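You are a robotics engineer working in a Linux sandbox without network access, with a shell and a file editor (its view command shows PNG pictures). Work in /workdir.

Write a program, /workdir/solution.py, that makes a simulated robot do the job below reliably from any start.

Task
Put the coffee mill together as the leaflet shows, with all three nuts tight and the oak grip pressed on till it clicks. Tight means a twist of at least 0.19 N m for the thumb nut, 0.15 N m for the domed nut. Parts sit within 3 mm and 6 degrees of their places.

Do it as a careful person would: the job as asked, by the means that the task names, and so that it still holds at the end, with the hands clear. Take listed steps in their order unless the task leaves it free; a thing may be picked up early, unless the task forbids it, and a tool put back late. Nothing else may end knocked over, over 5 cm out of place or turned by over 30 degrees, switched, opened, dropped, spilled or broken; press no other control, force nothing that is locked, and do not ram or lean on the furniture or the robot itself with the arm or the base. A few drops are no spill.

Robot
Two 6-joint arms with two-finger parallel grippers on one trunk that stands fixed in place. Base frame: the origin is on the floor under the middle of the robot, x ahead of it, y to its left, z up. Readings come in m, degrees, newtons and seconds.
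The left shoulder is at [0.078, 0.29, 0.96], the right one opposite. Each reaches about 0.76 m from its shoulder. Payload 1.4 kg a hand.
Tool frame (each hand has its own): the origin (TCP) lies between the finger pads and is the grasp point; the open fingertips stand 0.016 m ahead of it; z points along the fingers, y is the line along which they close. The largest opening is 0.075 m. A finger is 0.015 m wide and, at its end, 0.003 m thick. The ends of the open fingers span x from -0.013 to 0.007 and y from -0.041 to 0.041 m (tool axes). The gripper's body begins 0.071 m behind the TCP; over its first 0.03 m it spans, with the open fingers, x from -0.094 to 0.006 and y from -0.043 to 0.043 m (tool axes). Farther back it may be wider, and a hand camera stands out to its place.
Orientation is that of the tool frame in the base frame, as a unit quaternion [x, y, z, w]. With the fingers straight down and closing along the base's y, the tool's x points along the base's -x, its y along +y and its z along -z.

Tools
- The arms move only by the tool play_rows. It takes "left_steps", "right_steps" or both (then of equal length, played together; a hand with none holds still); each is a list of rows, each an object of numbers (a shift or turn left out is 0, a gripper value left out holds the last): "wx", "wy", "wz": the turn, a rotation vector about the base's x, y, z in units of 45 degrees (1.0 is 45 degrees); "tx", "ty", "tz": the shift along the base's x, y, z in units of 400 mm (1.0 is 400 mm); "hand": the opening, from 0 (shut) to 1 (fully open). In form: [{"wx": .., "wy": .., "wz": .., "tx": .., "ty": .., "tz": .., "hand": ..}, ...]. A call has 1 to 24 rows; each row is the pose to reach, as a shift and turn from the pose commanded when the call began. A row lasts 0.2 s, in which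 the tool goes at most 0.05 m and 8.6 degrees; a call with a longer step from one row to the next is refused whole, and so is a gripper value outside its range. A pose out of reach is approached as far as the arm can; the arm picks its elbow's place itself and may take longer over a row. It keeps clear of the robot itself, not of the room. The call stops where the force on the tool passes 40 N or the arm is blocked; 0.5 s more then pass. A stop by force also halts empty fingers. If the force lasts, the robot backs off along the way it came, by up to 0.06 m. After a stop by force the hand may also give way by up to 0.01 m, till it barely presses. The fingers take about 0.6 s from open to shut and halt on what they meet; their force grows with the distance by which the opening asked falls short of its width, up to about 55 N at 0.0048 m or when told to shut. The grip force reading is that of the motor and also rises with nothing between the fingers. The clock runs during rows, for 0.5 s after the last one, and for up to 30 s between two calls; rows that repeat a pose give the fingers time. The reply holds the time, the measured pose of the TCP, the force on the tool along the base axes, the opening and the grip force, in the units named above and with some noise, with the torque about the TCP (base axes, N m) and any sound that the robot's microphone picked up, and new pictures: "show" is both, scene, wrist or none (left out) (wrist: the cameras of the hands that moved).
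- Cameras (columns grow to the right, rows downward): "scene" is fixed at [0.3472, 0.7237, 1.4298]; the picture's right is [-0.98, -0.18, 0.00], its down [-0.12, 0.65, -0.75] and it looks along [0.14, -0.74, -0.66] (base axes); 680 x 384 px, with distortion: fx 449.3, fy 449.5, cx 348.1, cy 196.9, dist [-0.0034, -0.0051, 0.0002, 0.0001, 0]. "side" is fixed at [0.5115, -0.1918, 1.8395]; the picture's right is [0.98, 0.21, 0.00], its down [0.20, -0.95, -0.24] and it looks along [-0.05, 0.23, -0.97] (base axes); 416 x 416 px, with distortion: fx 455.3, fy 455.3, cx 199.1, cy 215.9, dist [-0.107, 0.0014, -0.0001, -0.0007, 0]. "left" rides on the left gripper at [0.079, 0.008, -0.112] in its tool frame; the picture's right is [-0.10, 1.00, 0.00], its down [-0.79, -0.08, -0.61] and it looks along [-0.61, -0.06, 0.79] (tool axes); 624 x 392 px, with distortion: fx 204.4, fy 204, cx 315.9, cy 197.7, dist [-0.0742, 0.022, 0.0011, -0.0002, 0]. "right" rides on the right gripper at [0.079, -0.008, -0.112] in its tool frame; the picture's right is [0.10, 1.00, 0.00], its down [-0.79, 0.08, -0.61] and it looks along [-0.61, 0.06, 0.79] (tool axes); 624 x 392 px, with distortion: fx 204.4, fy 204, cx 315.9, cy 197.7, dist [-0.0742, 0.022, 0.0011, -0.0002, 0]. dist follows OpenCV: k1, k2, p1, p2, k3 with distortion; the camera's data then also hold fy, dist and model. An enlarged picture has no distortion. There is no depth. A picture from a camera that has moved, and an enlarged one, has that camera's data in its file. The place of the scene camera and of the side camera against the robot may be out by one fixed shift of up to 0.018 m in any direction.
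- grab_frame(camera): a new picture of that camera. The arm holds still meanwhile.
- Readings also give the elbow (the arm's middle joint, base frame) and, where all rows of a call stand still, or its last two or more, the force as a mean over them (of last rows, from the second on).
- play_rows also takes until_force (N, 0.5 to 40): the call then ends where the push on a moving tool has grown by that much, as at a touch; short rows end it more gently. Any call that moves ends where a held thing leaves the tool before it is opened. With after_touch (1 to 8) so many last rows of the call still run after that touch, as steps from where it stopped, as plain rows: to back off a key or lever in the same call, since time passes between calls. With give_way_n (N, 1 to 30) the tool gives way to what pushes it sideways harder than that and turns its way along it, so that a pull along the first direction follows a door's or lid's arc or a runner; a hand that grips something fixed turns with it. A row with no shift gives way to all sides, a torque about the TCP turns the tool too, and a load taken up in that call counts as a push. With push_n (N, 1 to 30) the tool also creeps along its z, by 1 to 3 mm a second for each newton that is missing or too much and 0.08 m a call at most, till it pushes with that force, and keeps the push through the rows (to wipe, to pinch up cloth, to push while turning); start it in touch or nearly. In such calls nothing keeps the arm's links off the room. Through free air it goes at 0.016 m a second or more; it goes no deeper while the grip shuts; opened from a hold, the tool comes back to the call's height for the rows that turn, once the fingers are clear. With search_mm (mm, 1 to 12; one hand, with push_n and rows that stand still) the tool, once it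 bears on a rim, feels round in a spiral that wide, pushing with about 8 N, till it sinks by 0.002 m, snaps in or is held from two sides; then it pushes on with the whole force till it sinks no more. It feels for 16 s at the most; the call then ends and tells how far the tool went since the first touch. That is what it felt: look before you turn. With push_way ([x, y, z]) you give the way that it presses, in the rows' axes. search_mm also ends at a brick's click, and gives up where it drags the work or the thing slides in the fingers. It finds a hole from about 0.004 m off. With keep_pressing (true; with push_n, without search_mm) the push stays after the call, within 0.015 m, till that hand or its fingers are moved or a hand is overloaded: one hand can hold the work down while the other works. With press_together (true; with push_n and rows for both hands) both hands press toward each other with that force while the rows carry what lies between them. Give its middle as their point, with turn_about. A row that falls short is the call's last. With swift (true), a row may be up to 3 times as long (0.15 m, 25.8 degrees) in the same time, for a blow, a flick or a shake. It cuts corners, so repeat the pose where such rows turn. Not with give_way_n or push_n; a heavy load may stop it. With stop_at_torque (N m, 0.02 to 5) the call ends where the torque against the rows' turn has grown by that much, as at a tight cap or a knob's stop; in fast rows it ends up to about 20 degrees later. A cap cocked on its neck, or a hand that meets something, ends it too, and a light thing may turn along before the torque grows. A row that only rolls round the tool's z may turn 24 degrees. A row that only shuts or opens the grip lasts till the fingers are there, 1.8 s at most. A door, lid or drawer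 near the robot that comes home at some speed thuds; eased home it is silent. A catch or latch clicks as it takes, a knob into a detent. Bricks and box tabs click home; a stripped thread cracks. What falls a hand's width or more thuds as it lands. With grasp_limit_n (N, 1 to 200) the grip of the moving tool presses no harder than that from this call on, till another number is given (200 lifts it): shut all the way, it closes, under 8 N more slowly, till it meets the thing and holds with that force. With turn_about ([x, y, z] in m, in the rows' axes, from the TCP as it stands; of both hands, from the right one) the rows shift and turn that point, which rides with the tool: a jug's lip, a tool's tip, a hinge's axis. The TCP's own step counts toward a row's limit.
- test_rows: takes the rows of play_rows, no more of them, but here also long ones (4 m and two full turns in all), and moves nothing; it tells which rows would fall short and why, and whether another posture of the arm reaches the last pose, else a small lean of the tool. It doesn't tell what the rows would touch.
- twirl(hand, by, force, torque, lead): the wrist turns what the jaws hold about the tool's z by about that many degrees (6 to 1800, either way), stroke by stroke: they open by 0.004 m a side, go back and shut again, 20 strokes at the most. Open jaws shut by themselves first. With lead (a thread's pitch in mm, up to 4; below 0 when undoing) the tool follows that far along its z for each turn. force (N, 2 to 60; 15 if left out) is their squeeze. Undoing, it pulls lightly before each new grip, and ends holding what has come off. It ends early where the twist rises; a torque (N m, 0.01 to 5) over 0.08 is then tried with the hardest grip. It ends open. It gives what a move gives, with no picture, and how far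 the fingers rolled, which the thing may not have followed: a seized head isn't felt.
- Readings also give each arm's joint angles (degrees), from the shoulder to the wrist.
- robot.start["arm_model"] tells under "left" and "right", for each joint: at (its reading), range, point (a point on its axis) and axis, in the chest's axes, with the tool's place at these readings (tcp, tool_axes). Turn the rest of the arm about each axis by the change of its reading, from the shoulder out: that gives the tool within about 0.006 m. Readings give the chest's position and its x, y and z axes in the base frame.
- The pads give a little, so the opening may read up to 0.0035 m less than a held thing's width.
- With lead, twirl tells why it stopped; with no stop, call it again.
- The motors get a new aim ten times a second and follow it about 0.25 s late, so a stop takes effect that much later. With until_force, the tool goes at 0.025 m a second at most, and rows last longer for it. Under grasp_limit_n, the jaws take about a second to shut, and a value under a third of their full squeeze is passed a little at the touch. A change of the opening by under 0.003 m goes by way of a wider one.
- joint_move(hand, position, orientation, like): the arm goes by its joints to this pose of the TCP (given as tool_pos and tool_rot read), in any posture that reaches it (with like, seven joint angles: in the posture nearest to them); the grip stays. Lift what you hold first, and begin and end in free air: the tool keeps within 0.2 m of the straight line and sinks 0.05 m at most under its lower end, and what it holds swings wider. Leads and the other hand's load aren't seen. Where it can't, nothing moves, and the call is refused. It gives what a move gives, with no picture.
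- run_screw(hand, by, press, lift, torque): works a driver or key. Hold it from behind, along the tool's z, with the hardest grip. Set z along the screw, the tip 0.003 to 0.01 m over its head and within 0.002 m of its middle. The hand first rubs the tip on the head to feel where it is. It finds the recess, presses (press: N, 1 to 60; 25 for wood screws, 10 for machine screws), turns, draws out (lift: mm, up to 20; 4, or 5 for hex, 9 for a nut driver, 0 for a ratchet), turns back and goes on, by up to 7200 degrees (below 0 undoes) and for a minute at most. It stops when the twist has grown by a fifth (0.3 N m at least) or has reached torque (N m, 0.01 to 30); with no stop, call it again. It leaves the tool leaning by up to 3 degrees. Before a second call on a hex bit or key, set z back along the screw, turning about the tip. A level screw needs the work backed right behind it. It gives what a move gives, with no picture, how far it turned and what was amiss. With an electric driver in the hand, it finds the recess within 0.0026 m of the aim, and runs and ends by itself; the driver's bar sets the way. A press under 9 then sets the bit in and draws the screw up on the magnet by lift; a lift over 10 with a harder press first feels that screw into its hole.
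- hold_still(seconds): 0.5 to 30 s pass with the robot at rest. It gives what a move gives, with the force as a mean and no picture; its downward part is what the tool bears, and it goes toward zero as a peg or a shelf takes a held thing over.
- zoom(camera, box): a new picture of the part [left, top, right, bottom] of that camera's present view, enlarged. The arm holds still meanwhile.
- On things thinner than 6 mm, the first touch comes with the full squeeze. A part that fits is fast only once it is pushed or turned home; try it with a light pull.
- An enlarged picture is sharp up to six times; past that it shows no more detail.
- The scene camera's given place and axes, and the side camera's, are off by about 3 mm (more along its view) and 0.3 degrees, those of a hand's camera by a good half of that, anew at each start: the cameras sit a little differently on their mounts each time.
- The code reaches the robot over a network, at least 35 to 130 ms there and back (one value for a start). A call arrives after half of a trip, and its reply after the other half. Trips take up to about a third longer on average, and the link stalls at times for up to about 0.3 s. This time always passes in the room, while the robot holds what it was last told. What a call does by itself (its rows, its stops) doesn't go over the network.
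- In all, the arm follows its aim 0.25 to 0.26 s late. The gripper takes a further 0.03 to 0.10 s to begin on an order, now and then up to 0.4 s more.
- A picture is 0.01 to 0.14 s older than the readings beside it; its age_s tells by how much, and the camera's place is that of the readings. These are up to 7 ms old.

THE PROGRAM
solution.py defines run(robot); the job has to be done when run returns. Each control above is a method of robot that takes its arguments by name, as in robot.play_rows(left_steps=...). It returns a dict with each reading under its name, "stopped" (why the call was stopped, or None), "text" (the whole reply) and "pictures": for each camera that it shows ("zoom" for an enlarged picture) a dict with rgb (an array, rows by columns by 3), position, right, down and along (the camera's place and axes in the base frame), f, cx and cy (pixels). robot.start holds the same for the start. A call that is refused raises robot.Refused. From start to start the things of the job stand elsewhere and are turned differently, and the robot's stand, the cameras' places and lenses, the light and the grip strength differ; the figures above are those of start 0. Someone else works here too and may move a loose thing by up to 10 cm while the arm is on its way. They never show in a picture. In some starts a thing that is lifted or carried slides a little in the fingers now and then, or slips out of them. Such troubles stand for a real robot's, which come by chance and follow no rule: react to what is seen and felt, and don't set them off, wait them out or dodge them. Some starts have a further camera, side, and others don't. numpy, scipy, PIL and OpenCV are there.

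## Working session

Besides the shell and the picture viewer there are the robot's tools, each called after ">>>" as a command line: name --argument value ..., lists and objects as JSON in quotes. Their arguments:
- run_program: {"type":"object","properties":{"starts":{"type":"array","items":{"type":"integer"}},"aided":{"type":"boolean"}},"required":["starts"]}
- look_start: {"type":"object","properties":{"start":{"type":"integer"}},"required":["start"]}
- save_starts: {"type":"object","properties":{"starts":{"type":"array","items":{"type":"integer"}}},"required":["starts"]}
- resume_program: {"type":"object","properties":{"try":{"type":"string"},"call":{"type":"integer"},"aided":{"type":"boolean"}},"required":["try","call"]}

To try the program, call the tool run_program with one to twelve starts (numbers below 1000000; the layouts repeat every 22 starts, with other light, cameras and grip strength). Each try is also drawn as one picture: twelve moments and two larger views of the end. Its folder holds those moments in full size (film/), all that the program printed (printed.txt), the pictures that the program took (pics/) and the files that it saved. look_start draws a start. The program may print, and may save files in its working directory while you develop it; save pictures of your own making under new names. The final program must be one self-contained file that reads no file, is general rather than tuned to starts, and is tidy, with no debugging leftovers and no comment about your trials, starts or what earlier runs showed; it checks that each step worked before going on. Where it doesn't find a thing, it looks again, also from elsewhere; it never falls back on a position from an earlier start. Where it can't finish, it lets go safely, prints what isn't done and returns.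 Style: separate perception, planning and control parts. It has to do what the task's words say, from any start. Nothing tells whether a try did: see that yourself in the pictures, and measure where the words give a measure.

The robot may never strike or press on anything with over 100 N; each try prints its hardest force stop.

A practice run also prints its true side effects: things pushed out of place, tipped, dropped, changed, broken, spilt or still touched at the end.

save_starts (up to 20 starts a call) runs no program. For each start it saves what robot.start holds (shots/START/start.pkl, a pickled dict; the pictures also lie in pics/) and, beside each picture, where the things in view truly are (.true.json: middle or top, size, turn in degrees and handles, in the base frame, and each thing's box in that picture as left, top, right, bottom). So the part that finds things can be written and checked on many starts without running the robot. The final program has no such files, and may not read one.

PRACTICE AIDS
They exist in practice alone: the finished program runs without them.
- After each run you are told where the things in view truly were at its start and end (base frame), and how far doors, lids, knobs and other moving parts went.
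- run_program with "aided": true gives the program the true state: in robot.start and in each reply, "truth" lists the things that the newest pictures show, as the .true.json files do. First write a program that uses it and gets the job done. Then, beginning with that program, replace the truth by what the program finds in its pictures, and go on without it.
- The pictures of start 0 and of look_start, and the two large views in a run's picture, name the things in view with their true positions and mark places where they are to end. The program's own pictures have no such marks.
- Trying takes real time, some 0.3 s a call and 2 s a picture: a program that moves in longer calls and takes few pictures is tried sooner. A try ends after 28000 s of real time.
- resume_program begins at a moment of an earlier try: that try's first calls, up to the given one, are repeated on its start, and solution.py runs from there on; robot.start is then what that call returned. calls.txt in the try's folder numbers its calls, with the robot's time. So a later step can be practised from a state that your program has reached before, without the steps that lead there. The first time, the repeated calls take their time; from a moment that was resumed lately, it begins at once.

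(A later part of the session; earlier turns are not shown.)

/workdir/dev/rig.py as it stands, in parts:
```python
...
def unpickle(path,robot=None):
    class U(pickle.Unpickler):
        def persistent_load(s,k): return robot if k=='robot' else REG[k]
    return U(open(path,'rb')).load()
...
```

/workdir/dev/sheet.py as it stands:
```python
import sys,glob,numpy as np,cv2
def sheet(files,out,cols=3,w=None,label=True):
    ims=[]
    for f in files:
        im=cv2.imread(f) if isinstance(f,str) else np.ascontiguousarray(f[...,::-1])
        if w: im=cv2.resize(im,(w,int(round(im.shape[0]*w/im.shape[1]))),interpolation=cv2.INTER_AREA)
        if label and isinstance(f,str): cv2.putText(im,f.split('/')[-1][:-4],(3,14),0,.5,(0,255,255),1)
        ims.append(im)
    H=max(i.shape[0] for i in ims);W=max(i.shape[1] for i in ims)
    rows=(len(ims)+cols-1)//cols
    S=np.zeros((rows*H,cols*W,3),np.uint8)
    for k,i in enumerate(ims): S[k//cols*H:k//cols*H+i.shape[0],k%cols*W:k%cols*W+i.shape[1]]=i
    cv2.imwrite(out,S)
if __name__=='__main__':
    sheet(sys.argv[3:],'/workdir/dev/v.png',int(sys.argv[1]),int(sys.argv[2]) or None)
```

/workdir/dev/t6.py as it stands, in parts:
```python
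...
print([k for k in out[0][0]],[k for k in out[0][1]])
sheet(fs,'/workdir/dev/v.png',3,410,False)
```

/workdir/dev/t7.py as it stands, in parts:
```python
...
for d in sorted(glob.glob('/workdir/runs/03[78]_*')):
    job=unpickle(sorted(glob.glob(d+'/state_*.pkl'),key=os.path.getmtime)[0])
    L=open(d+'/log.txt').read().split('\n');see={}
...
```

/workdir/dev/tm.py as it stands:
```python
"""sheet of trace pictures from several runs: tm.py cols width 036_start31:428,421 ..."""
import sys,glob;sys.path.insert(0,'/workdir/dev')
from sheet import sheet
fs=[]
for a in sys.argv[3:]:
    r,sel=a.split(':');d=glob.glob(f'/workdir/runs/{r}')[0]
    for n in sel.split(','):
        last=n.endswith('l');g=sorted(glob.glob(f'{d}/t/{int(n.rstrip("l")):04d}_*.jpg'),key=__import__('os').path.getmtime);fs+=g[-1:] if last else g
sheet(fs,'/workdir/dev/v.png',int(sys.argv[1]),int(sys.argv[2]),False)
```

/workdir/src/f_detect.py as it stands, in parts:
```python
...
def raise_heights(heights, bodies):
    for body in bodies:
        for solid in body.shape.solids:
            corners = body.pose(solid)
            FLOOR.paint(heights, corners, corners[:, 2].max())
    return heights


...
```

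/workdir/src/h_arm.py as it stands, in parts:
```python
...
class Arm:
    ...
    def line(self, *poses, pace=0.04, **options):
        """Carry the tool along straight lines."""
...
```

```bash
cd /workdir; grep "SHIFT\|MOVE\|SEARCH\|TROUBLE\|STOP\|work place" runs/044_start179/log.txt | cut -c1-200 | head -50; awk '$1>=428 && $1<=445' runs/044_start179/log.txt | cut -c1-200;  grep "SHIFT\|MOVE\|SEARCH\|TROUBLE\|work place" runs/044_start188/log.txt | cut -c1-200 | head -12
```

```text
84 work place 3.84 left [0.4  0.24 0.74] -49.46 from [0.39 0.2  0.74] -49.46
84 SHIFT domed nut 0.08 left  [0.26 0.07 0.74] [0.35 0.02 0.74] lean 0.26 tilt 0.00
101 SHIFT spacer 2.70 left  [0.63 0.11 0.74] [0.4  0.42 0.74] lean 54.00 tilt 0.00
118 SHIFT bridge 7.87 left rake [0.78 0.16 0.74] [0.76 0.18 0.74] lean 50.00 tilt 0.00
129 SHIFT bridge 7.13 left rake [0.78 0.17 0.74] [0.75 0.19 0.74] lean 50.00 tilt 0.00
140 SHIFT bridge 6.32 left rake [0.76 0.18 0.74] [0.74 0.2  0.74] lean 50.00 tilt 0.00
180 SEARCH ['domed nut'] [0.47 0.2 ] 4 []
180 SHIFT drawer 1.31 left  [0.19 0.25 0.74] [0.21 0.46 0.74] lean 0.26 tilt 0.00
198 MOVE drawer 0.83 left [0.21 0.45 0.74] lean 0.19
202 TROUBLE the drawer has moved 
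202 MOVE drawer 0.84 left [0.22 0.46 0.74] lean 0.19
211 TROUBLE the drawer is not where it was 
228 SEARCH ['drawer'] [0.21 0.5  0.21 0.5 ] 4 [('drawer', array([0.21, 0.5 , 0.77]), 0.54, 2)]
250 SEARCH ['drawer'] [0.21 0.5  0.21 0.5 ] 9 [('drawer', array([0.21, 0.5 , 0.77]), 0.54, 2)]
312 SEARCH ['drawer'] [0.21 0.5  0.21 0.5 ] 24 [('drawer', array([0.21, 0.5 , 0.77]), 0.54, 2)]
312 MOVE drawer 0.83 left [0.21 0.46 0.74] lean 0.19
317 TROUBLE the drawer has moved 
317 MOVE drawer 0.84 left [0.22 0.46 0.74] lean 0.19
326 TROUBLE the drawer is not where it was 
343 SEARCH ['drawer'] [0.22 0.51 0.22 0.51] 4 [('drawer', array([0.21, 0.5 , 0.76]), 0.52, 0)]
365 SEARCH ['drawer'] [0.22 0.51 0.22 0.51] 9 [('drawer', array([0.21, 0.5 , 0.76]), 0.52, 0)]
427 SEARCH ['drawer'] [0.22 0.51 0.22 0.51] 24 [('drawer', array([0.21, 0.5 , 0.76]), 0.52, 1)]
427 MOVE drawer 0.83 left [0.21 0.45 0.74] lean 0.19
438   STOP: t576 short [ 3.7 10.4  0.1  2.9 -1.1 -0.1] F [1. 0. 2.] open 26.9 stopped in row 4 (left hand): the force on the tool passed its limit at 40 N (the readings are from after the stop); the c
467 MOVE ring burr 1.58 left [0.46 0.37 0.74] lean 0.09
477 TROUBLE the ring burr is not where it was 
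493 SEARCH ['ring burr'] [0.45 0.37 0.44 0.35] 4 [('ring burr', array([0.46, 0.36, 0.75]), 0.61, 1)]
493 MOVE ring burr 1.58 left [0.46 0.36 0.74] lean 0.09
523 MOVE spindle 0.57 left [0.59 0.21 0.75] lean 30.05
552 MOVE spacer 1.65 left [0.4  0.42 0.74] lean 0.12
580 MOVE spacer 2.10 left [0.57 0.08 0.74] lean 20.04
607 MOVE hopper 0.51 left [0.32 0.5  0.74] lean 27.99
632 SHIFT oak grip 0.30 left  [0.52 0.13 0.74] [0.34 0.12 0.74] lean 10.00 tilt 0.00
638 TROUBLE the oak grip is not where it was 
655 SEARCH ['oak grip'] [0.52 0.13 0.52 0.13] 4 [('oak grip', array([0.59, 0.13, 0.75]), 0.78, 1)]
655 SHIFT oak grip 0.60 left  [0.59 0.13 0.74] [0.42 0.4  0.74] lean 30.00 tilt 0.00
673 MOVE bridge 4.74 left [0.75 0.19 0.74] lean 50.05
716 MOVE thumb nut 0.06 left [0.46 0.11 0.74] lean 0.23
876   STOP: t1215 short [ -0.6  -0.4  -0.1  -0.3  -0.3 -20.9] F [1. 0. 1.] open 23.4 stopped in row 9 (left hand): the torque grew by the amount asked; the commanded pose is now the measured one 
900 MOVE thumb nut 0.26 left [0.59 0.3  0.74] lean 19.78
1001   STOP: t1422 short [  0.2  -0.7   0.8   0.2   0.2 -63. ] F [-0.  0.  0.] open 23.4 stopped in row 14 (left hand): the torque grew by the amount asked; the commanded pose is now the measured one 
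1027 MOVE spring 1.67 left [0.35 0.37 0.74] lean 10.04
1058 MOVE grind wheel 0.07 left [0.43 0.02 0.74] lean 10.04
1083 MOVE collar 2.59 left [ 0.57 -0.06  0.74] lean 40.06
1117 MOVE crank 1.04 left [ 0.48 -0.04  0.74] lean 29.97
1147 MOVE domed nut 0.53 left [0.35 0.02 0.74] lean 10.23
1278   STOP: t1866 short [  -1.5    0.8    0.6   -0.5   -0.5 -115.1] F [ 0. -0.  0.] open 23.4 stopped in row 11 (left hand): the torque grew by the amount asked; the commanded pose is now the measure
1343 MOVE oak grip 0.26 left [0.42 0.4  0.74] lean 19.92
428   travel: t564 short [0. 0. 0. 0. 0. 0.] F [0. 0. 1.] open 74.9  
429   travel: t566 short [0. 0. 0. 0. 0. 0.] F [ 0. -1. -0.] open 26.9  
430   see drawer q0.41 n326 d [-2.5  3.   2.5 -0.7  0.4 -2. ]
430   colour 0.88
432   see drawer q0.47 n323 d [-2.3  8.2  2.3  0.3  0.4 -1.8]
432   colour 0.72
434   see drawer q0.43 n318 d [-0.6 -1.6  1.1  0.6  0.1 -0.1]
434   colour 0.92
436   see drawer q0.47 n316 d [-0.9 -7.5  1.   0.5  0.2 -0.1]
436   colour 0.88
438   STOP: t576 short [ 3.7 10.4  0.1  2.9 -1.1 -0.1] F [1. 0. 2.] open 26.9 stopped in row 4 (left hand): the force on the tool passed its limit at 40 N (the readings are from after the stop); the c
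439   off [-3.36  5.91  1.09]
440   grip: t578 short [ -4.6 -11.8  -0.8  -3.4   0.6   0.5] F [-0.  0. -0.] open 14.7  
441   lift: t581 short [0. 0. 0. 0. 0. 0.] F [-0. -1. -3.] open 14.3  
442   see drawer q0.82 n296 d [-4.7 -6.5 -2.2 -1.1 -0.3  0.7]
443   travel: t586 short [0. 0. 0. 0. 0. 0.] F [-0. -0. -1.] open 14.3  
444   see drawer q0.83 n297 d [ 0.2  0.1 -0.3 -0.   0.  -0. ]
445   see box q0.83 n343 d [ 0.   3.7  1.4 -0.1  0.1  0.1]
84 work place 4.25 left [0.4  0.21 0.74] 122.59 from [0.46 0.16 0.74] 137.59
84 SHIFT ring burr 1.78 left  [0.57 0.26 0.74] [0.38 0.45 0.74] lean 20.00 tilt 0.00
99 SHIFT collar 5.74 left rake [0.73 0.11 0.74] [0.67 0.12 0.74] lean 46.00 tilt 0.00
140 SEARCH ['domed nut'] [0.54 0.16] 4 []
140 MOVE drawer 1.61 left [0.23 0.08 0.74] lean 20.04
178 MOVE ring burr 1.78 left [0.38 0.45 0.74] lean 0.61
187 TROUBLE the ring burr is not where it was 
203 SEARCH ['ring burr'] [0.38 0.45 0.4  0.38] 4 [('ring burr', array([0.44, 0.36, 0.75]), 0.71, 177)]
203 SHIFT ring burr 15.12 left  [0.44 0.36 0.76] [0.44 0.51 0.77] lean 40.00 tilt 90.00
220 SHIFT ring burr 2.64 left  [0.43 0.5  0.76] [0.42 0.5  0.74] lean 40.09 tilt 0.00
230 TROUBLE the ring burr is not where it was 
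246 SEARCH ['ring burr'] [0.43 0.51 0.43 0.51] 4 [('ring burr', array([0.44, 0.49, 0.76]), 0.76, 92)]
```

```bash
cd /workdir; cat > dev/q6.py <<'E'
import sys,glob
from rig import *
ims=[]
for s in sys.argv[1:]:
    d=glob.glob(f'/workdir/runs/*_start{s}')[-1]
    f=sorted(glob.glob(d+'/state_*.pkl'),key=lambda f:int(f.split('_')[-1][:-4]))[0]
    sc=unpickle(f).scene
    im=np.zeros((*FLOOR.shape,3),np.uint8);im[sc.top]=(70,120,70)
    h=np.clip((sc.strange-TABLE)/0.2,0,1);m=h>0.01
    im[m]=np.stack([0*h,h*255,255+0*h],-1)[m]
    k=raise_heights(np.full(FLOOR.shape,TABLE,np.float32),sc.things)>TABLE+.001;im[k]=(255,200,120)
    im=np.ascontiguousarray(im[::-1,::-1]);im=cv2.resize(im,None,fx=.56,fy=.56,interpolation=cv2.INTER_AREA)
    for y in np.arange(-.6,.81,.2): x=int((0.8-y)/.002*.56);cv2.line(im,(x,0),(x,6),(255,255,255));cv2.putText(im,'%.1f'%y,(x-8,16),0,.3,(255,255,255))
    cv2.putText(im,s,(5,270),0,.6,(255,255,255));ims.append(im)
while len(ims)%3: ims.append(0*ims[0])
cv2.imwrite('/workdir/dev/v.png',np.vstack([np.hstack(ims[i:i+3]) for i in range(0,len(ims),3)]))
E
dev/py q6.py 177 178 179 180 182 184 188 189 191 194 196 197; cat src/e_calib.py | sed -n 90,217p
```

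```text
        if len(a) < 14:
            continue
        rays = [(pixels[k][n] - views[k].centre) / views[k].f for k, n in ((i, a), (j, b[a]))]
        good = cv2.findEssentialMat(*rays, np.eye(3), cv2.RANSAC, 0.99, 1 / views[i].f, 60)[1]
        if good is not None and good.sum() >= 12:
            links.append(np.c_[first[i] + a, first[j] + b[a]][good[:, 0] > 0])
    links = np.concatenate(links)
    graph = sparse.coo_matrix((np.ones(len(links)), links.T), shape=(first[-1],) * 2)
    spot = sparse.csgraph.connected_components(graph, directed=False)[1]
    seen_in = np.repeat(np.arange(len(views)), np.diff(first))
    count = np.bincount(spot)
    distinct = np.bincount(np.unique(spot * len(views) + seen_in) // len(views))
    keep = ((count >= 3) & (count == distinct))[spot]
    return seen_in[keep], np.unique(spot[keep], return_inverse=True)[1], np.concatenate(pixels)[keep]


def sum_by(index, values, count):
    total = np.zeros((count, *values.shape[1:]))
    np.add.at(total, index, values)
    return total


class Adjustment:
    """Adjusts the calibrations until the views agree on the spots and things they share.

    Each shot is (calibration, joints, views), its views taken from one pose. The spots that
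    the pictures share end up as places; each shot may be off by a little play of its own."""

    PLAY = np.repeat([0.6 * MM, 0.2 * DEG], 3)

    def __init__(self, shots):
        self.shots, self.views = shots, [views[0] for _, _, views in shots]
        self.arms = list(dict.fromkeys(calibration for calibration, _, _ in shots))
        self.seen_in, self.spot, pixels = feature_tracks(self.views)
        if len(pixels) < 100:
            raise Trouble("the pictures share too few spots to calibrate the arms")
        self.count, self.play = self.spot.max() + 1, np.zeros((len(shots), 6))
        self.f = np.array([view.f for view in self.views])[self.seen_in, None]
        self.seen = (pixels - np.array([view.centre for view in self.views])[self.seen_in]) / self.f
        R, eye = self.cameras()
        rays = np.einsum("nij,nj->ni", R, unit(np.c_[self.seen, np.ones(len(pixels))]))
        across = np.eye(3) - rays[:, :, None] * rays[:, None]
        self.places = np.linalg.solve(
            sum_by(self.spot, across + 0.01 * np.eye(3), self.count),
            sum_by(self.spot, across @ eye[..., None] + 0.01 * (eye + 0.5 * rays)[..., None], self.count))[..., 0]
        for turn, slack in enumerate(np.r_[np.geomspace(20, 0.5, 22), [0.5] * 4]):
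            if turn < 4 or turn % 4 == 0:
                self.linearise()
            self.step(slack)

    def cameras(self):
        return (np.array([getattr(view.pose, part) for view in self.views])[self.seen_in] for part in "Rp")

    def linearise(self):
        n, size = len(self.shots), len(Calibration.ERRORS)
        self.M = np.c_[np.zeros((6 * n, size * len(self.arms))), np.eye(6 * n)]
        for i, (calibration, q, _) in enumerate(self.shots):
            self.M[6 * i:6 * i + 6, size * self.arms.index(calibration):][:, :size] = calibration.sensitivity(q)

    def eliminate(self, seen_in, item, A, B, r):
        """Normal equations of the views alone, from rows A (item), B (view) and misses r;
        and the items' steps as a function of the views' step."""
        n, count = len(self.shots), item.max() + 1
        At, Bt = A.transpose(0, 2, 1), B.transpose(0, 2, 1)
        loose = np.linalg.inv(sum_by(item, At @ A, count) + 300 * np.eye(3))
        tie = sum_by(item * n + seen_in, Bt @ A, count * n).reshape(count, 6 * n, 3)
        pull, eased = sum_by(item, At @ r, count), tie @ loose
        H = block_diag(*sum_by(seen_in, Bt @ B, n)) - np.tensordot(eased, tie, ((0, 2), (0, 2)))
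        g = sum_by(seen_in, Bt @ r, n).ravel() - (eased @ pull).sum(0)[:, 0]
        return H, g, loose, lambda step: (loose @ (pull - tie.transpose(0, 2, 1) @ step[:, None]))[..., 0]

    def step(self, slack, more_H=0, more_g=0):
        R, eye = self.cameras()
        offset = self.places[self.spot] - eye
        c = np.einsum("nji,nj->ni", R, offset)
        depth, axes = np.maximum(c[:, 2:], 0.03), R.transpose(0, 2, 1)
        miss = (self.seen - c[:, :2] / depth) * self.f
        w = 1 / (0.5 * np.sqrt(1 + (miss ** 2).sum(1, keepdims=True) / slack ** 2))
        A = (self.f * w / depth)[..., None] * (axes[:, :2] - (c[:, :2] / depth)[..., None] * axes[:, 2:])
        B = np.concatenate([-A, np.cross(A, offset[:, None])], 2)
        H, g, loose, follow = self.eliminate(self.seen_in, self.spot, A, B, (miss * w)[..., None])
        for i, (calibration, q, views) in enumerate(self.shots):
            tip = views[0].pose(calibration.mount.inv().p)
            J = carry(tip - views[0].pose.p)[:3] / (10 * MM)
            H[6 * i:6 * i + 6, 6 * i:6 * i + 6] += J.T @ J
            g[6 * i:6 * i + 6] += J.T @ (calibration.arm.forward(q).p - tip) / (10 * MM)
        stiffness = np.r_[np.tile(Calibration.ERRORS, len(self.arms)), np.tile(self.PLAY, len(self.shots))] ** -2
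        values = np.concatenate([calibration.values for calibration in self.arms] + [self.play.ravel()])
        step = np.linalg.solve(self.M.T @ (H + more_H) @ self.M + np.diag(stiffness), self.M.T @ (g + more_g) - stiffness * values)
        self.places += follow(self.M @ step)
        self.play += step[-self.play.size:].reshape(-1, 6)
        for calibration, change in zip(self.arms, step[:-self.play.size].reshape(len(self.arms), -1)):
            calibration.values += change
        for (calibration, q, views), play in zip(self.shots, self.play):
            for view in views:
                view.move_to(calibration.camera(q).nudged(play))
        worst = np.zeros(self.count)
        np.maximum.at(worst, self.spot, np.linalg.norm(miss, axis=1))
        self.sure = (worst < 1.0) & (np.trace(loose, axis1=1, axis2=2) < (4 * MM) ** 2)
        return self.M @ step

    def level(self, things):
        """Bring in things that rest on the table: they fix its plane. Adjusts their places too."""
        sightings = []
        for i, (_, _, views) in enumerate(self.shots):
            for k, thing in enumerate(things):
                view = max(views, key=lambda v: v.f * v.inside(v.project(thing.pose(thing.shape.corners[::7]))).all())
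                if view.inside(view.project(thing.centre), 10) and thing.shape.radius * view.scale(thing.centre) > 9:
                    fit = Fit([thing], spread(4, 1.5), [body for body in things if body is not thing]).locate(view)
                    if fit.quality > 0.55 and fit.shown > 25:
                        sightings.append((i, k, view.pose.inv() @ fit.pose, fit))
        seen_in, item = np.array([s[:2] for s in sightings]).reshape(-1, 2).T
        if len(set(item)) < 3:
            raise Trouble("too few parts are in sight to find the table")
        for slack in (30, 10, 5, 3, 3, 3):
            A, B, r = [], [], []
            for i, k, seen, fit in sightings:
                camera, pose = self.views[i].pose, things[k].pose
                root = np.linalg.cholesky(np.linalg.inv(fit.cov + spread(0.15, 0.05))).T
                miss = root @ pose.step_to(camera @ seen)
                w = 1 / np.sqrt(1 + (miss @ miss) / slack ** 2)
                A.append(w * root[:, [0, 1, 5]])
                B.append(-w * root @ carry(pose.p - camera.p))
                r.append(w * miss[:, None])
            H, g, _, follow = self.eliminate(seen_in, item, np.array(A), np.array(B), np.array(r))
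            for thing, (x, y, yaw) in zip(things, follow(self.step(0.5, H, g))):
                thing.pose = thing.pose.nudged([x, y, 0, 0, 0, yaw])
        log('level', np.bincount(seen_in), np.bincount(item), np.median([norm(x) for x in r]))
```

View /workdir/dev/v.png

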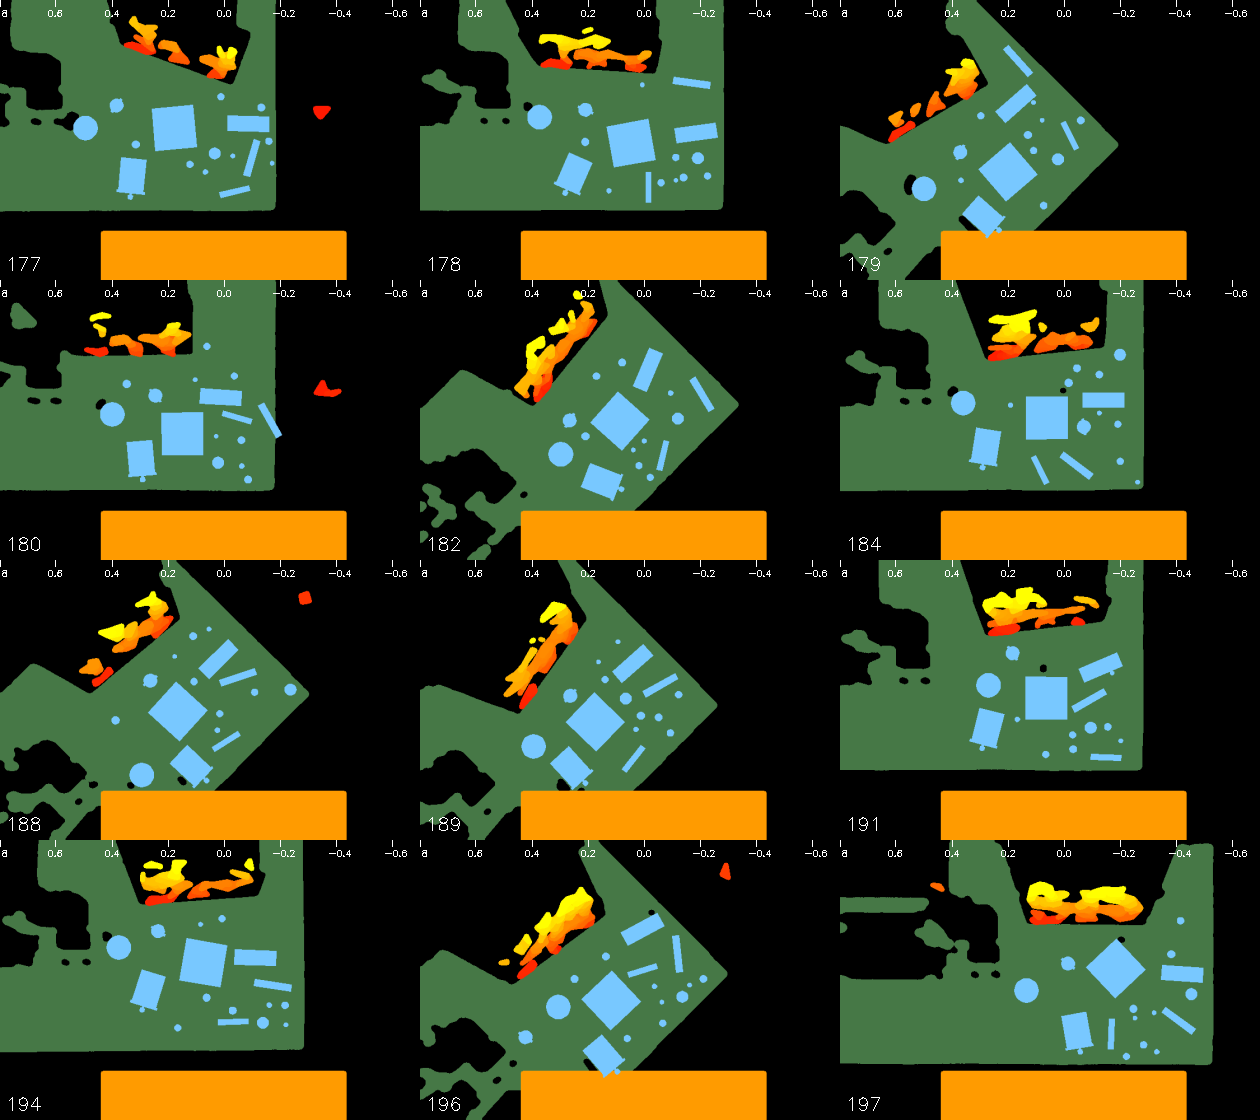

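```bash
cd /workdir; awk '$1>=825 && $1<=965' runs/044_start180/log.txt | grep -v "see box\|travel" | cut -c1-260 | head -100; sed -n 420,595p src/g_plan.py
```

```text
826   miss [-0.77 -0.2  -1.3   0.23 -0.14  0.15]
827   miss [-1.91  0.03 -1.76 -0.01 -0.09  0.23]
828   miss [-0.48  1.65 -0.57  0.29 -0.49  0.24]
829   miss [-1.39 -0.55 -2.35 -0.41 -0.33  0.05]
830   miss [ 0.62 -0.01 -2.08 -0.55 -0.94  0.02]
831   miss [ 0.01  0.89 -1.84 -0.47 -0.86  0.08]
832   miss [ 0.5   0.64 -3.77 -0.52 -0.93  0.19]
833   miss [-0.53  0.08 -4.84 -0.78 -0.66  0.04]
835   gate -2.0 at [-0.84  3.17]: t1278 short [-2.7 -0.7 -5.6 -0.6  0.7  0.1] F [0. 1. 0.] open 18.5  
839   see crank q0.65 n82 d [ 0.  -2.   0.5  0.   0.6 -0.1]
840   see both q0.71 n151 d [ 0.   0.1 -0.  -0.   0.  -0. ]
840   miss [-1.7   1.21 -0.21 -0.18 -0.13  0.46]
841   miss [-0.66  1.37 -2.69 -0.37 -0.33  0.09]
842   miss [-0.1   0.49 -3.87 -0.55 -0.5   0.19]
843   gate -2.8 at [-1.87  1.11]: t1288 short [-1.  -2.1 -4.8 -0.7  0.  -0.2] F [ 1.  2. -1.] open 18.5  
847   see crank q0.65 n86 d [ 0.  -0.5  0.1  0.6  0.   0.1]
848   see both q0.74 n155 d [-0.  -0.2  0.1 -0.   0.1  0. ]
848   miss [ 1.31 -0.27  3.56 -0.82 -0.19 -0.46]
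849   miss [ 0.04  0.86  2.03 -0.45  0.05 -0.01]
850   miss [ 0.04  0.24  2.06 -0.59 -0.15  0.23]
851   gate -1.7 at [-0.73  2.23]: t1296 short [-2.1 -1.8 -5.8 -0.8  0.7 -0.2] F [3. 2. 2.] open 18.5  
855   see crank q0.63 n83 d [ 0.1 -0.2 -2.  -1.2 -0.  -0.1]
856   see both q0.61 n154 d [-0.  0. -0. -0.  0.  0.]
856   miss [-1.85 -2.44 -3.35  0.62  0.43  0.51]
857   miss [-0.54  1.18 -0.02  0.74 -0.3  -0.11]
858   miss [ 0.25 -0.32  1.88  0.55 -0.73  0.16]
859   gate -2.6 at [-3.08  1.51]: t1305 short [-0.7 -2.  -5.  -0.7  0.4 -0.2] F [ 2. -0. -0.] open 18.5  
863   see crank q0.66 n86 d [ 0.   0.4  1.9  1.2 -0.2  0. ]
864   see both q0.73 n154 d [ 0.1 -0.3  0.1 -0.   0.  -0. ]
864   miss [ 2.13 -0.15  2.49 -0.86 -0.04 -0.17]
865   miss [-0.12 -1.04  4.04 -0.87  0.56 -0.02]
866   miss [ 0.13  0.53 -3.07 -0.39  0.18 -0.05]
867   gate -1.3 at [-2.33 -0.64]: t1314 short [-0.2 -2.  -6.3 -0.7  0.5 -0.1] F [ 1.  1. -0.] open 18.5  
871   see crank q0.67 n86 d [-0.1  0.2 -0.1  0.1  0.   0. ]
872   see both q0.72 n150 d [ 0.3 -1.4  0.4  0.1  0.2 -0.1]
872   miss [ 0.08  0.38  1.11  0.13 -0.1   0.2 ]
873   gate -6.8 at [-0.87  0.55]: t1320 short [-0.5 -1.2 -1.  -0.4  0.2  0.1] F [ 1.  1. -1.] open 18.5  
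875   miss [-0.69 -0.28  2.07 -0.39  0.01  0.04]
876   miss [-0.14 -0.61  1.99 -0.4  -0.02 -0.03]
877   miss [-0.86  0.06  0.95 -0.33  0.28 -0.22]
878   miss [-1.04  0.11 -0.23 -0.39  0.09  0.11]
879   miss [-0.4  -0.39 -1.54 -0.4   0.1   0.04]
880   gate -6.9 at [-1.06  1.41]: t1328 short [-0.9 -0.7 -1.1 -0.   0.   0. ] F [ 1.  1. -1.] open 18.5  
881   home -0.3: t1330 short [-0.3 -1.3 -2.7 -0.   0.  -0.1] F [ 1.  1. -0.] open 18.5  
885   see crank q0.77 n130 d [ 1.4  1.7 -0.2  6.9  1.  -0.3]
886   see both q0.81 n246 d [ 0.   0.9  0.1  0.4 -0.3  0. ]
886   SEATED crank [-2.65  1.52 -0.16 -0.49  7.26 -0.4 ]
886 TROUBLE the crank is not in its place 
886 CHECKPOINT 886 done 14 cpu 202 wall 3398
886 MOVE crank 0.35 left [0.42 0.15 0.93] lean 20.72
889   see crank q0.86 n138 d [-2.1  0.5 -0.7  1.2  0.3  0.2]
889   colour 2.41
891   see crank q0.87 n155 d [-0.  -1.4  0.2 -0.1 -0.1 -0.2]
891   colour 2.57
893   off [-0.1  -0.9  -0.33]
894   grip: t1348 short [ 1.2 -0.7  0.1 -0.2 -0.3 -0.1] F [-0. -1.  1.] open 18.8  
895   lift: t1350 short [0. 0. 0. 0. 0. 0.] F [ 1. -1. -3.] open 18.8  
896   see crank q0.84 n116 d [ 1.7 -0.3 -0.2 -0.8  0.3  0.1]
899   see crank q0.84 n116 d [ 0.4 -0.  -0.   0.2  0.2  0. ]
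901   see both q0.66 n255 d [-3.3  0.3  2.5  0.1  0.5 -0.1]
904   miss [  2.12   2.9  -11.75   1.33   1.01   0.37]
905   miss [ 1.2   2.7  -8.84  1.22  0.96  0.28]
906   miss [-4.19  1.1  -5.08  0.31  1.38  0.12]
907   miss [-3.89  0.27  4.03 -0.28  0.26  0.06]
908   miss [-2.97 -0.45  3.57  0.03  0.4  -0.12]
909   miss [-1.39 -0.09  3.36  0.01  0.15 -0.22]
910   miss [-1.4  -0.57  3.51 -0.02  0.07 -0.28]
911   miss [-1.22 -0.76  3.56 -0.02  0.02 -0.1 ]
913   gate -12.8 at [-4.95 -6.23]: t1375 short [ 6.6 -3.9  5.9 -0.9 -1.9 -0.1] F [ 0. -0.  1.] open 18.8  
915   miss [ 2.08 -4.84  4.67 -1.49 -2.22 -0.21]
916   miss [ 0.14 -3.5   4.97 -0.75 -0.91  0.06]
917   miss [ 1.34 -0.24  5.3  -0.38 -0.64  0.11]
918   miss [ 0.62 -1.46  4.93 -0.34 -0.57 -0.4 ]
919   miss [ 2.35  0.09 -0.12 -0.11 -0.48  0.11]
920   miss [ 0.07 -0.05  0.05 -0.35  0.12 -0.  ]
921   gate -9.2 at [-0.14 -0.75]: t1386 short [ 0.6 -0.1  1.3  0.1 -0.2  0. ] F [0. 0. 0.] open 18.8  
922   home -0.5: t1388 short [-0.8  0.7 -2.7  0.2  0.2  0.1] F [0. 0. 2.] open 18.8  
926   see crank q0.44 n131 d [-0.7  0.1 -1.9 -0.5  9.1 -0.4]
927   see both q0.42 n278 d [ 0.   0.2 -0.1  0.4 -0.1 -0.1]
927   SEATED crank [-0.26 -0.7  -1.99 -9.05 -0.04 -0.46]
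927 CHECKPOINT 927 done 15 cpu 206 wall 3598
927 MOVE domed nut 0.26 left [ 0.43 -0.06  0.74] lean 20.48
930   see domed nut q0.73 n78 d [ 1.9  0.4 -1.  -0.5 -0.6  0. ]
930   colour 2.00
932   see domed nut q0.71 n77 d [-0.3 -0.9 -0.1 -0.4 -0.1 -0. ]
932   colour 2.69
933   off [ 0.66 -1.18 -0.25]
934   grip: t1404 short [-0.6  0.   0.   0.3  0.2 -0.2] F [-2.  2.  1.] open 23.8  
935   lift: t1406 short [0. 0. 0. 0. 0. 0.] F [-1. -0. -1.] open 23.4  
936   see domed nut q0.76 n64 d [ 0.1  2.7  1.2 -0.   0.2  0.2]
939   see domed nut q0.78 n64 d [ 0.2 -0.1 -0.2 -0.3 -0.2 -0. ]
941   see both q0.76 n88 d [-0.1  0.1  0.1  0.2  0.1  0. ]
944   miss [-1.59  0.5  -8.5   0.26  1.11  0.1 ]
945   miss [-3.01  0.91 -8.36  0.54  1.78  0.1 ]
946   miss [-5.32  2.5  -7.86  0.46  1.77  0.16]
947   miss [-6.27  1.57 -7.46  0.7   1.94 -0.03]
948   miss [-6.77  3.57 -6.54  0.59  1.81  0.13]
949   miss [-7.97  2.62 -6.32  0.69  2.15  0.11]
950   STOP: t1428 short [-1.4  0.8  8.7  0.  -0.4  0.1] F [-0. -0.  1.] open 23.4 stopped in row 5 (left hand): the force on the tool passed its limit at 40 N (the readings are from after the stop); the commanded pose is now the measured one 
951   miss [-1.23  0.93  8.64  0.04 -0.37  0.13]
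        mill = self.scene.box.pose.p
        taken = np.linspace(busy.model.base, mill, 10)
        best = NEVER, None
        for azimuth in range(PARK[0], 51, 5):
            wrist = arm.model.chain(arm.station([azimuth, *PARK[1:]]))[1][4] - 0.04 * UP
            facing = np.arctan2(*(mill - wrist)[1::-1])
            apart = np.linalg.norm((taken - wrist)[:, :2], axis=1)
            for aside in range(-30, 31, 15):
                q, cost = posture(arm, Pose(wrist, tool_turn(facing + aside * DEG, 48 * DEG)) @ Pose(arm.model.TOOL))
                cost += abs(aside) / 60 + abs(apart[-1] - 0.48) / 0.05 + max(0.0, 0.33 - apart.min()) / 0.01
                best = min(best, (cost, q), key=lambda option: option[0])
        return best[1]

    def lift_off(self, thing):
        """The shifts that raise a thing from the table, and first draw it out if it lies under the chest."""
        skin = thing.pose(thing.shape.skin)
        short = CHEST.shape.corners[:, 0].max() + 0.012 - skin[:, 0].min()
        if short < 0:
            return [0.03 * UP]
        taken = Relief(self.scene, self.scene.without(thing)).heights > np.maximum(self.scene.strange, TABLE + MM)
        space = cv2.distanceTransform((~taken).astype(np.uint8), cv2.DIST_L2, 5) * FLOOR.cell
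        shifts = [heading(a) * short / np.cos(a) + 0.003 * UP for a in np.arange(-70, 71, 10) * DEG]
        shift = max(shifts, key=lambda shift: min(space[FLOOR.index(skin + shift)].min(), 0.01) - 0.03 * norm(shift))
        return [0.003 * UP, shift, shift + 0.03 * UP]

    def pushing(self, box, relief, way=0.05):
        """The best way to push the drawer home with shut fingers."""
        home = box @ SEATS[0].pose
        out = box.R @ [0, -way, 0]
        return cheapest(Move(rate(arm, home @ push.tool, 0, relief, [out, out + 0.05 * UP]) + 2 * (1 + push.tool.R[2, 2]), arm, grasp=push)
                        for arm in self.arms for push in DRAWER_PUSHES)

    def stroke(self, nut, relief):
        """The arm and the widest range of azimuths through which it can turn a nut."""
        options = []
        for arm in self.arms:
            azimuths = np.arctan2(*(nut.pose.p - arm.model.base)[1::-1]) + np.arange(100, -101, -10) * DEG
            free = [rate(arm, turning(nut, azimuth, MM), 0.034, relief, [0.002 * UP]) < 3 for azimuth in azimuths]
            options.append((arm, azimuths[longest_run(free)]))
        return max(options, key=lambda option: len(option[1]))

    @staticmethod
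    def over_nut(arm, nut, azimuths):
        """The tool's pose clear above a nut, at the azimuth that suits the arm best."""
        tools = [turning(nut, azimuth, 2 * nut.shape.centre[2] + 0.004) for azimuth in azimuths]
        return min(tools, key=lambda tool: posture(arm, tool)[1])

    def bracing(self, arm, turner, azimuths):
        """Where an arm's shut fingers bar the crank's way, and the azimuths that this leaves to the hand on the domed nut."""
        box, crank = self.scene.box.pose, self.scene.first(CRANK)
        relief, posts = self.relief(crank), []
        home = np.arctan2(*(arm.model.base - box.p)[1::-1])
        for way, aside, lean, roll in np.array([*product(range(-60, 61, 20), (-40, -20, 0, 20, 40), (40, 52, 64, 76), (-90, -60, 0, 60, 90))]) * DEG:
            tips = box([0, 0, SHOULDER * MM - 0.004]) + 0.072 * heading(home + way)
            tool = Pose(tips, tool_turn(home + way + np.pi + aside, lean) @ rot_z(roll)) @ Pose([0, 0, -0.016])
            cost = rate(arm, tool, 0, relief, [-0.06 * tool.R[:, 2]]) + 2 * self.dislike(arm, tool)
            posts.append(Move(cost + 0.5 * abs(aside) + 0.5 * np.cos(lean) + (way + aside) ** 2, arm, end=tool))
        swept = [figure(turner, turner.calibration.joints(turning(self.scene.first(DOME), azimuth, -0.004)), 36) for azimuth in azimuths]
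        best, left = Move(), []
        for post in sorted(posts, key=lambda post: post.cost):
            if post.cost >= best.cost:
                break
            q, back = (arm.calibration.joints(post.end.moved(-way * post.end.R[:, 2])) for way in (0, 0.06))
            points = np.r_[post.end(hand_skin(0)[::3]), limbs(arm, q)]
            low = crank.pose.local(points[points[:, 2] < box.p[2] + 0.23])
            if np.linalg.norm(low[:, :2] - np.clip(low[:, :2], 0, [0.097, 0]), axis=1).min() < 0.02:
                continue
            holder = figure(arm, q, 0)
            run = longest_run([apart(holder, other) for other in swept])
            post.cost += (len(azimuths) - len(azimuths[run])) / 5
            if len(azimuths[run]) > 7 and post.cost < best.cost and all(
                    apart(figure(arm, passed, 0), swept[(run.start + run.stop) // 2]) for passed in arm.between(arm.q, back, 0.05)):
                best, left = post, azimuths[run]
        return best, left

    def dragging(self, goal, others):
        """The best grasp by which to slide the box to the goal from among other things."""
        box, moves = self.scene.box, []
        bare = Relief(self.scene, [thing for thing in self.scene.things if thing.kind in (RACK, SPINDLE)])
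        relief = Relief(self.scene, others + [Body(STUD_PAIR, box.pose)])
        step = box.pose.step_to(goal)
        for arm in self.arms:
            for grasp in BOX.grasps:
                move = self.taking(arm, box, grasp, box.pose, relief)
                for share in (0.25, 0.5, 0.75, 1.0):
                    if move.cost < NEVER:
                        tool = box.pose.nudged(step * share) @ grasp.tool
                        move.cost += rate(arm, tool, grasp.width + SPARE, bare, [-0.04 * tool.R[:, 2]]) / 4
                move.end = goal
                moves.append(move)
        return cheapest(moves)

    def slide(self, goal):
        """The poses that the box passes on its way to the goal."""
        start = self.scene.box.pose
        step = start.step_to(goal)
        return [start.nudged(step * share) for share in np.linspace(0, 1, 2 + int(abs(step[5]) / 0.2 + norm(step[:3]) / 0.03))]

    def swept(self, goal, grid=FLOOR):
        """The cells that the box takes on its way to the goal, and the lane that its drawer then needs."""
        cells, poses = np.zeros(grid.shape, np.uint8), self.slide(goal)
        for k, pose in enumerate(poses):
            margin = 0.079 + 0.012 * (k > 0 and norm(poses[0].step_to(goal)) > 0.01)
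            grid.paint(cells, pose([(x, y, 0) for x in (-margin, margin) for y in (-margin, margin)]), self.TAKEN)
        grid.paint(cells, goal([(x, y, 0) for x in (-0.062, 0.062) for y in (-0.225, 0)]), self.LANE)
        return cells

    def passes(self, goal, points):
        """Whether the box gets to the goal, and its drawer into it, clear of the points."""
        gaps = [np.abs(pose.local(points)[:, :2]).max(1).min() for pose in self.slide(goal)]
        lane = np.abs(goal.local(points)[:, :2] - [0, -0.11]) < [0.066, 0.12]
        return min(gaps) > min(gaps[0] - MM, 0.095) and not lane.all(1).any()

    def in_the_way(self, cells, grid=FLOOR):
        return [thing for thing in self.scene.loose() if cells[grid.index(thing.pose(thing.shape.skin[::3]))].any()]

    def workable(self, goal):
        """The cost of fitting the drawer and turning the nuts with the box at the goal."""
        fixed = [thing for thing in self.scene.loose() if thing.kind is RACK] + [Body(BOX.shape, goal)]
        relief = Relief(self.scene, fixed)
        cost = cheapest(self.seatings(SEATS[0], relief, goal)).cost + self.pushing(goal, relief).cost
        if cost < NEVER:
            relief = Relief(self.scene, fixed + [Body(SPINDLE.shape, goal @ SEATS[2].pose)])
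            for seat in SEATS:
                if seat.kind in (NUT, DOME):
                    span = len(self.stroke(Thing(seat.kind, goal @ seat.pose.moved(0.006 * UP)), relief)[1])
                    cost += NEVER if span < 11 else (21 - span) / 15
        return cost

    def clearing(self, goal):
        """The cost of getting the drawer out of the box's way to the goal."""
        cells, drawers = self.swept(goal) & self.TAKEN, self.scene.loose(DRAWER)
        if not drawers or drawers[0] not in self.in_the_way(cells):
            return 0.0
        self.site, relief = goal, self.relief(*drawers)
        move = self.shifting(drawers[0], relief, cells)
        self.site = None
        return min(move.cost, 20) / 5

    def work_place(self):
        """The move that slides the box to where the arms can work on it, past as few parts as may be."""
        scene, start = self.scene, self.scene.box.pose
        coarse = Grid(FLOOR.low, FLOOR.high, 4 * FLOOR.cell)
        high = (Relief(scene, scene.loose(RACK)).heights > TABLE + MM).astype(np.uint8)
        held = np.pad(FLOOR.place(*np.nonzero(high - cv2.erode(high, disc(1)))), ((0, 0), (0, 1)), constant_values=TABLE)
        off = ~scene.top[::4, ::4]
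        bases = np.array([arm.model.base[:2] for arm in self.arms])
        places = [start.p[:2]] + [(x, y) for x in np.arange(0.26, 0.47, 0.02) for y in np.arange(-0.36, 0.37, 0.03)]
        options = []
        for place in places:
            near, far = np.sort(np.linalg.norm(bases - place, axis=1))
            if 0.29 < near < 0.4 and far < 0.68:
                for turn in np.arange(-180, 180, 15) * DEG:
                    goal = upright([*place, TABLE], start.yaw + turn)
                    cells = self.swept(goal, coarse)
                    foot = coarse.index(goal([(x, y, 0) for x in (-0.07, 0, 0.07) for y in (-0.07, 0, 0.07)]))
                    if not off[foot].any() and off[cells == self.TAKEN].mean() < 0.12 and self.passes(goal, held):
                        cost = (0.5 * len(self.in_the_way(cells, coarse)) + 0.5 * abs(turn) + 3 * norm(goal.p - start.p)
                                + 6 * max(0.0, far - 0.5) + 12 * max(0.0, near - 0.36))
                        options.append((cost, goal))
        moves = []
        for cost, goal in sorted(options, key=lambda option: option[0]):
            if cost > cheapest(moves).cost + 0.5 or len(moves) > 14:
                break
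            cost += self.workable(goal)
            if cost < cheapest(moves).cost + 1.5:
                move = self.dragging(goal, self.fixed()[1:]) if norm(start.step_to(goal)) > 0.01 else Move(-0.5, end=goal)
                move.cost += cost
                if move.cost < NEVER:
                    moves.append(move)
        best = Move()
        for move in sorted(moves, key=lambda move: move.cost):
            if move.cost + 0.5 < best.cost:
                move.cost += self.clearing(move.end)
                best = cheapest([best, move])
        return best
```

```bash
cd /workdir; awk '$1>=805 && $1<=826' runs/044_start180/log.txt | cut -c1-200; awk '$1>=880 && $1<=927' runs/044_start180/log.txt | grep "see box"| cut -c1-200; python dev/tm.py 4 400 044_start180:839,840,885,886,899,901,914,926,927,928 | tail -2
```

```text
805   see box q0.74 n987 d [-0.1 -0.  -0.2 -0.   0.   0. ]
807   see box q0.61 n796 d [ 2.4 -0.3  0.6  0.3 -0.4 -0.1]
807 SQUARE [[0.78 0.74 0.62 0.65 0.59 0.59 0.56 0.47 0.53 0.59 0.66 0.67]
807   see square q0.78 n39 d [-0.7  1.1  1.6 -0.4  0.8  0.5]
807   see square q0.74 n35 d [ 0.3 -0.1  0.2  0.1  0.3  0.2]
807 CHECKPOINT 807 done 14 cpu 195 wall 3130
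807 MOVE crank 1.09 right [ 0.52 -0.01  0.74] lean 39.78
808   travel: t1242 short [0. 0. 0. 0. 0. 0.] F [ 0. -0.  0.] open 34.0  
809   travel: t1245 short [0. 0. 0. 0. 0. 0.] F [-1.  0.  1.] open 31.4  
810   see crank q0.76 n119 d [ 2.8  0.3 -3.1 -0.6 -0.2  0.2]
810   colour 1.49
812   see crank q0.72 n115 d [-0.1  0.7  0.  -0.1 -0.3  0.1]
812   colour 1.67
815   off [ 0.69  0.26 -1.53]
816   grip: t1253 short [ 0.4  0.4  0.8 -0.  -0.2  0.1] F [ 1. -0.  2.] open 18.5  
817   lift: t1255 short [0. 0. 0. 0. 0. 0.] F [ 2.  1. -2.] open 18.5  
818   see crank q0.64 n83 d [ 0.  -0.1  1.6  0.3 -0.   0. ]
819   travel: t1259 short [0. 0. 0. 0. 0. 0.] F [ 3.  3. -0.] open 18.5  
820   see box q0.58 n615 d [ 3.4  0.7  2.5  0.5 -0.3 -0.2]
821   see crank q0.69 n82 d [ 0.1  0.  -0.   0.  -0.2 -0. ]
822   travel: t1263 short [0. 0. 0. 0. 0. 0.] F [ 1. -0.  0.] open 74.6  
823   see box q0.82 n952 d [-2.6 -2.4 -3.  -0.2  0.2 -0. ]
823   see both q0.61 n164 d [ 0.   1.8 -0.5 -0.  -0.7  0.1]
826   see box q0.57 n608 d [-2.3 -0.  -1.9  0.1  0.   0.1]
826   miss [-0.77 -0.2  -1.3   0.23 -0.14  0.15]
884   see box q0.60 n617 d [ 0.8 -1.9 -0.  -0.4  0.1 -0. ]
886   see box q0.80 n904 d [-0.9  1.5 -1.3 -0.1  0.3 -0.4]
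898   see box q0.63 n800 d [-2.8  3.2  0.4 -0.2  0.2 -0.5]
901   see box q0.63 n785 d [ 2.2 -2.7 -0.4  0.1 -0.2 -0. ]
904   see box q0.65 n778 d [ 0.2  0.9 -1.8  0.2  0.3 -0. ]
915   see box q0.65 n719 d [-1.3 -2.6  1.1 -0.5 -0.5 -0.1]
925   see box q0.67 n737 d [ 0.5  0.   0.3  0.2  0.2 -0.3]
927   see box q0.61 n737 d [ 4.4 -2.6  0.2  0.  -0.3  0.2]
```

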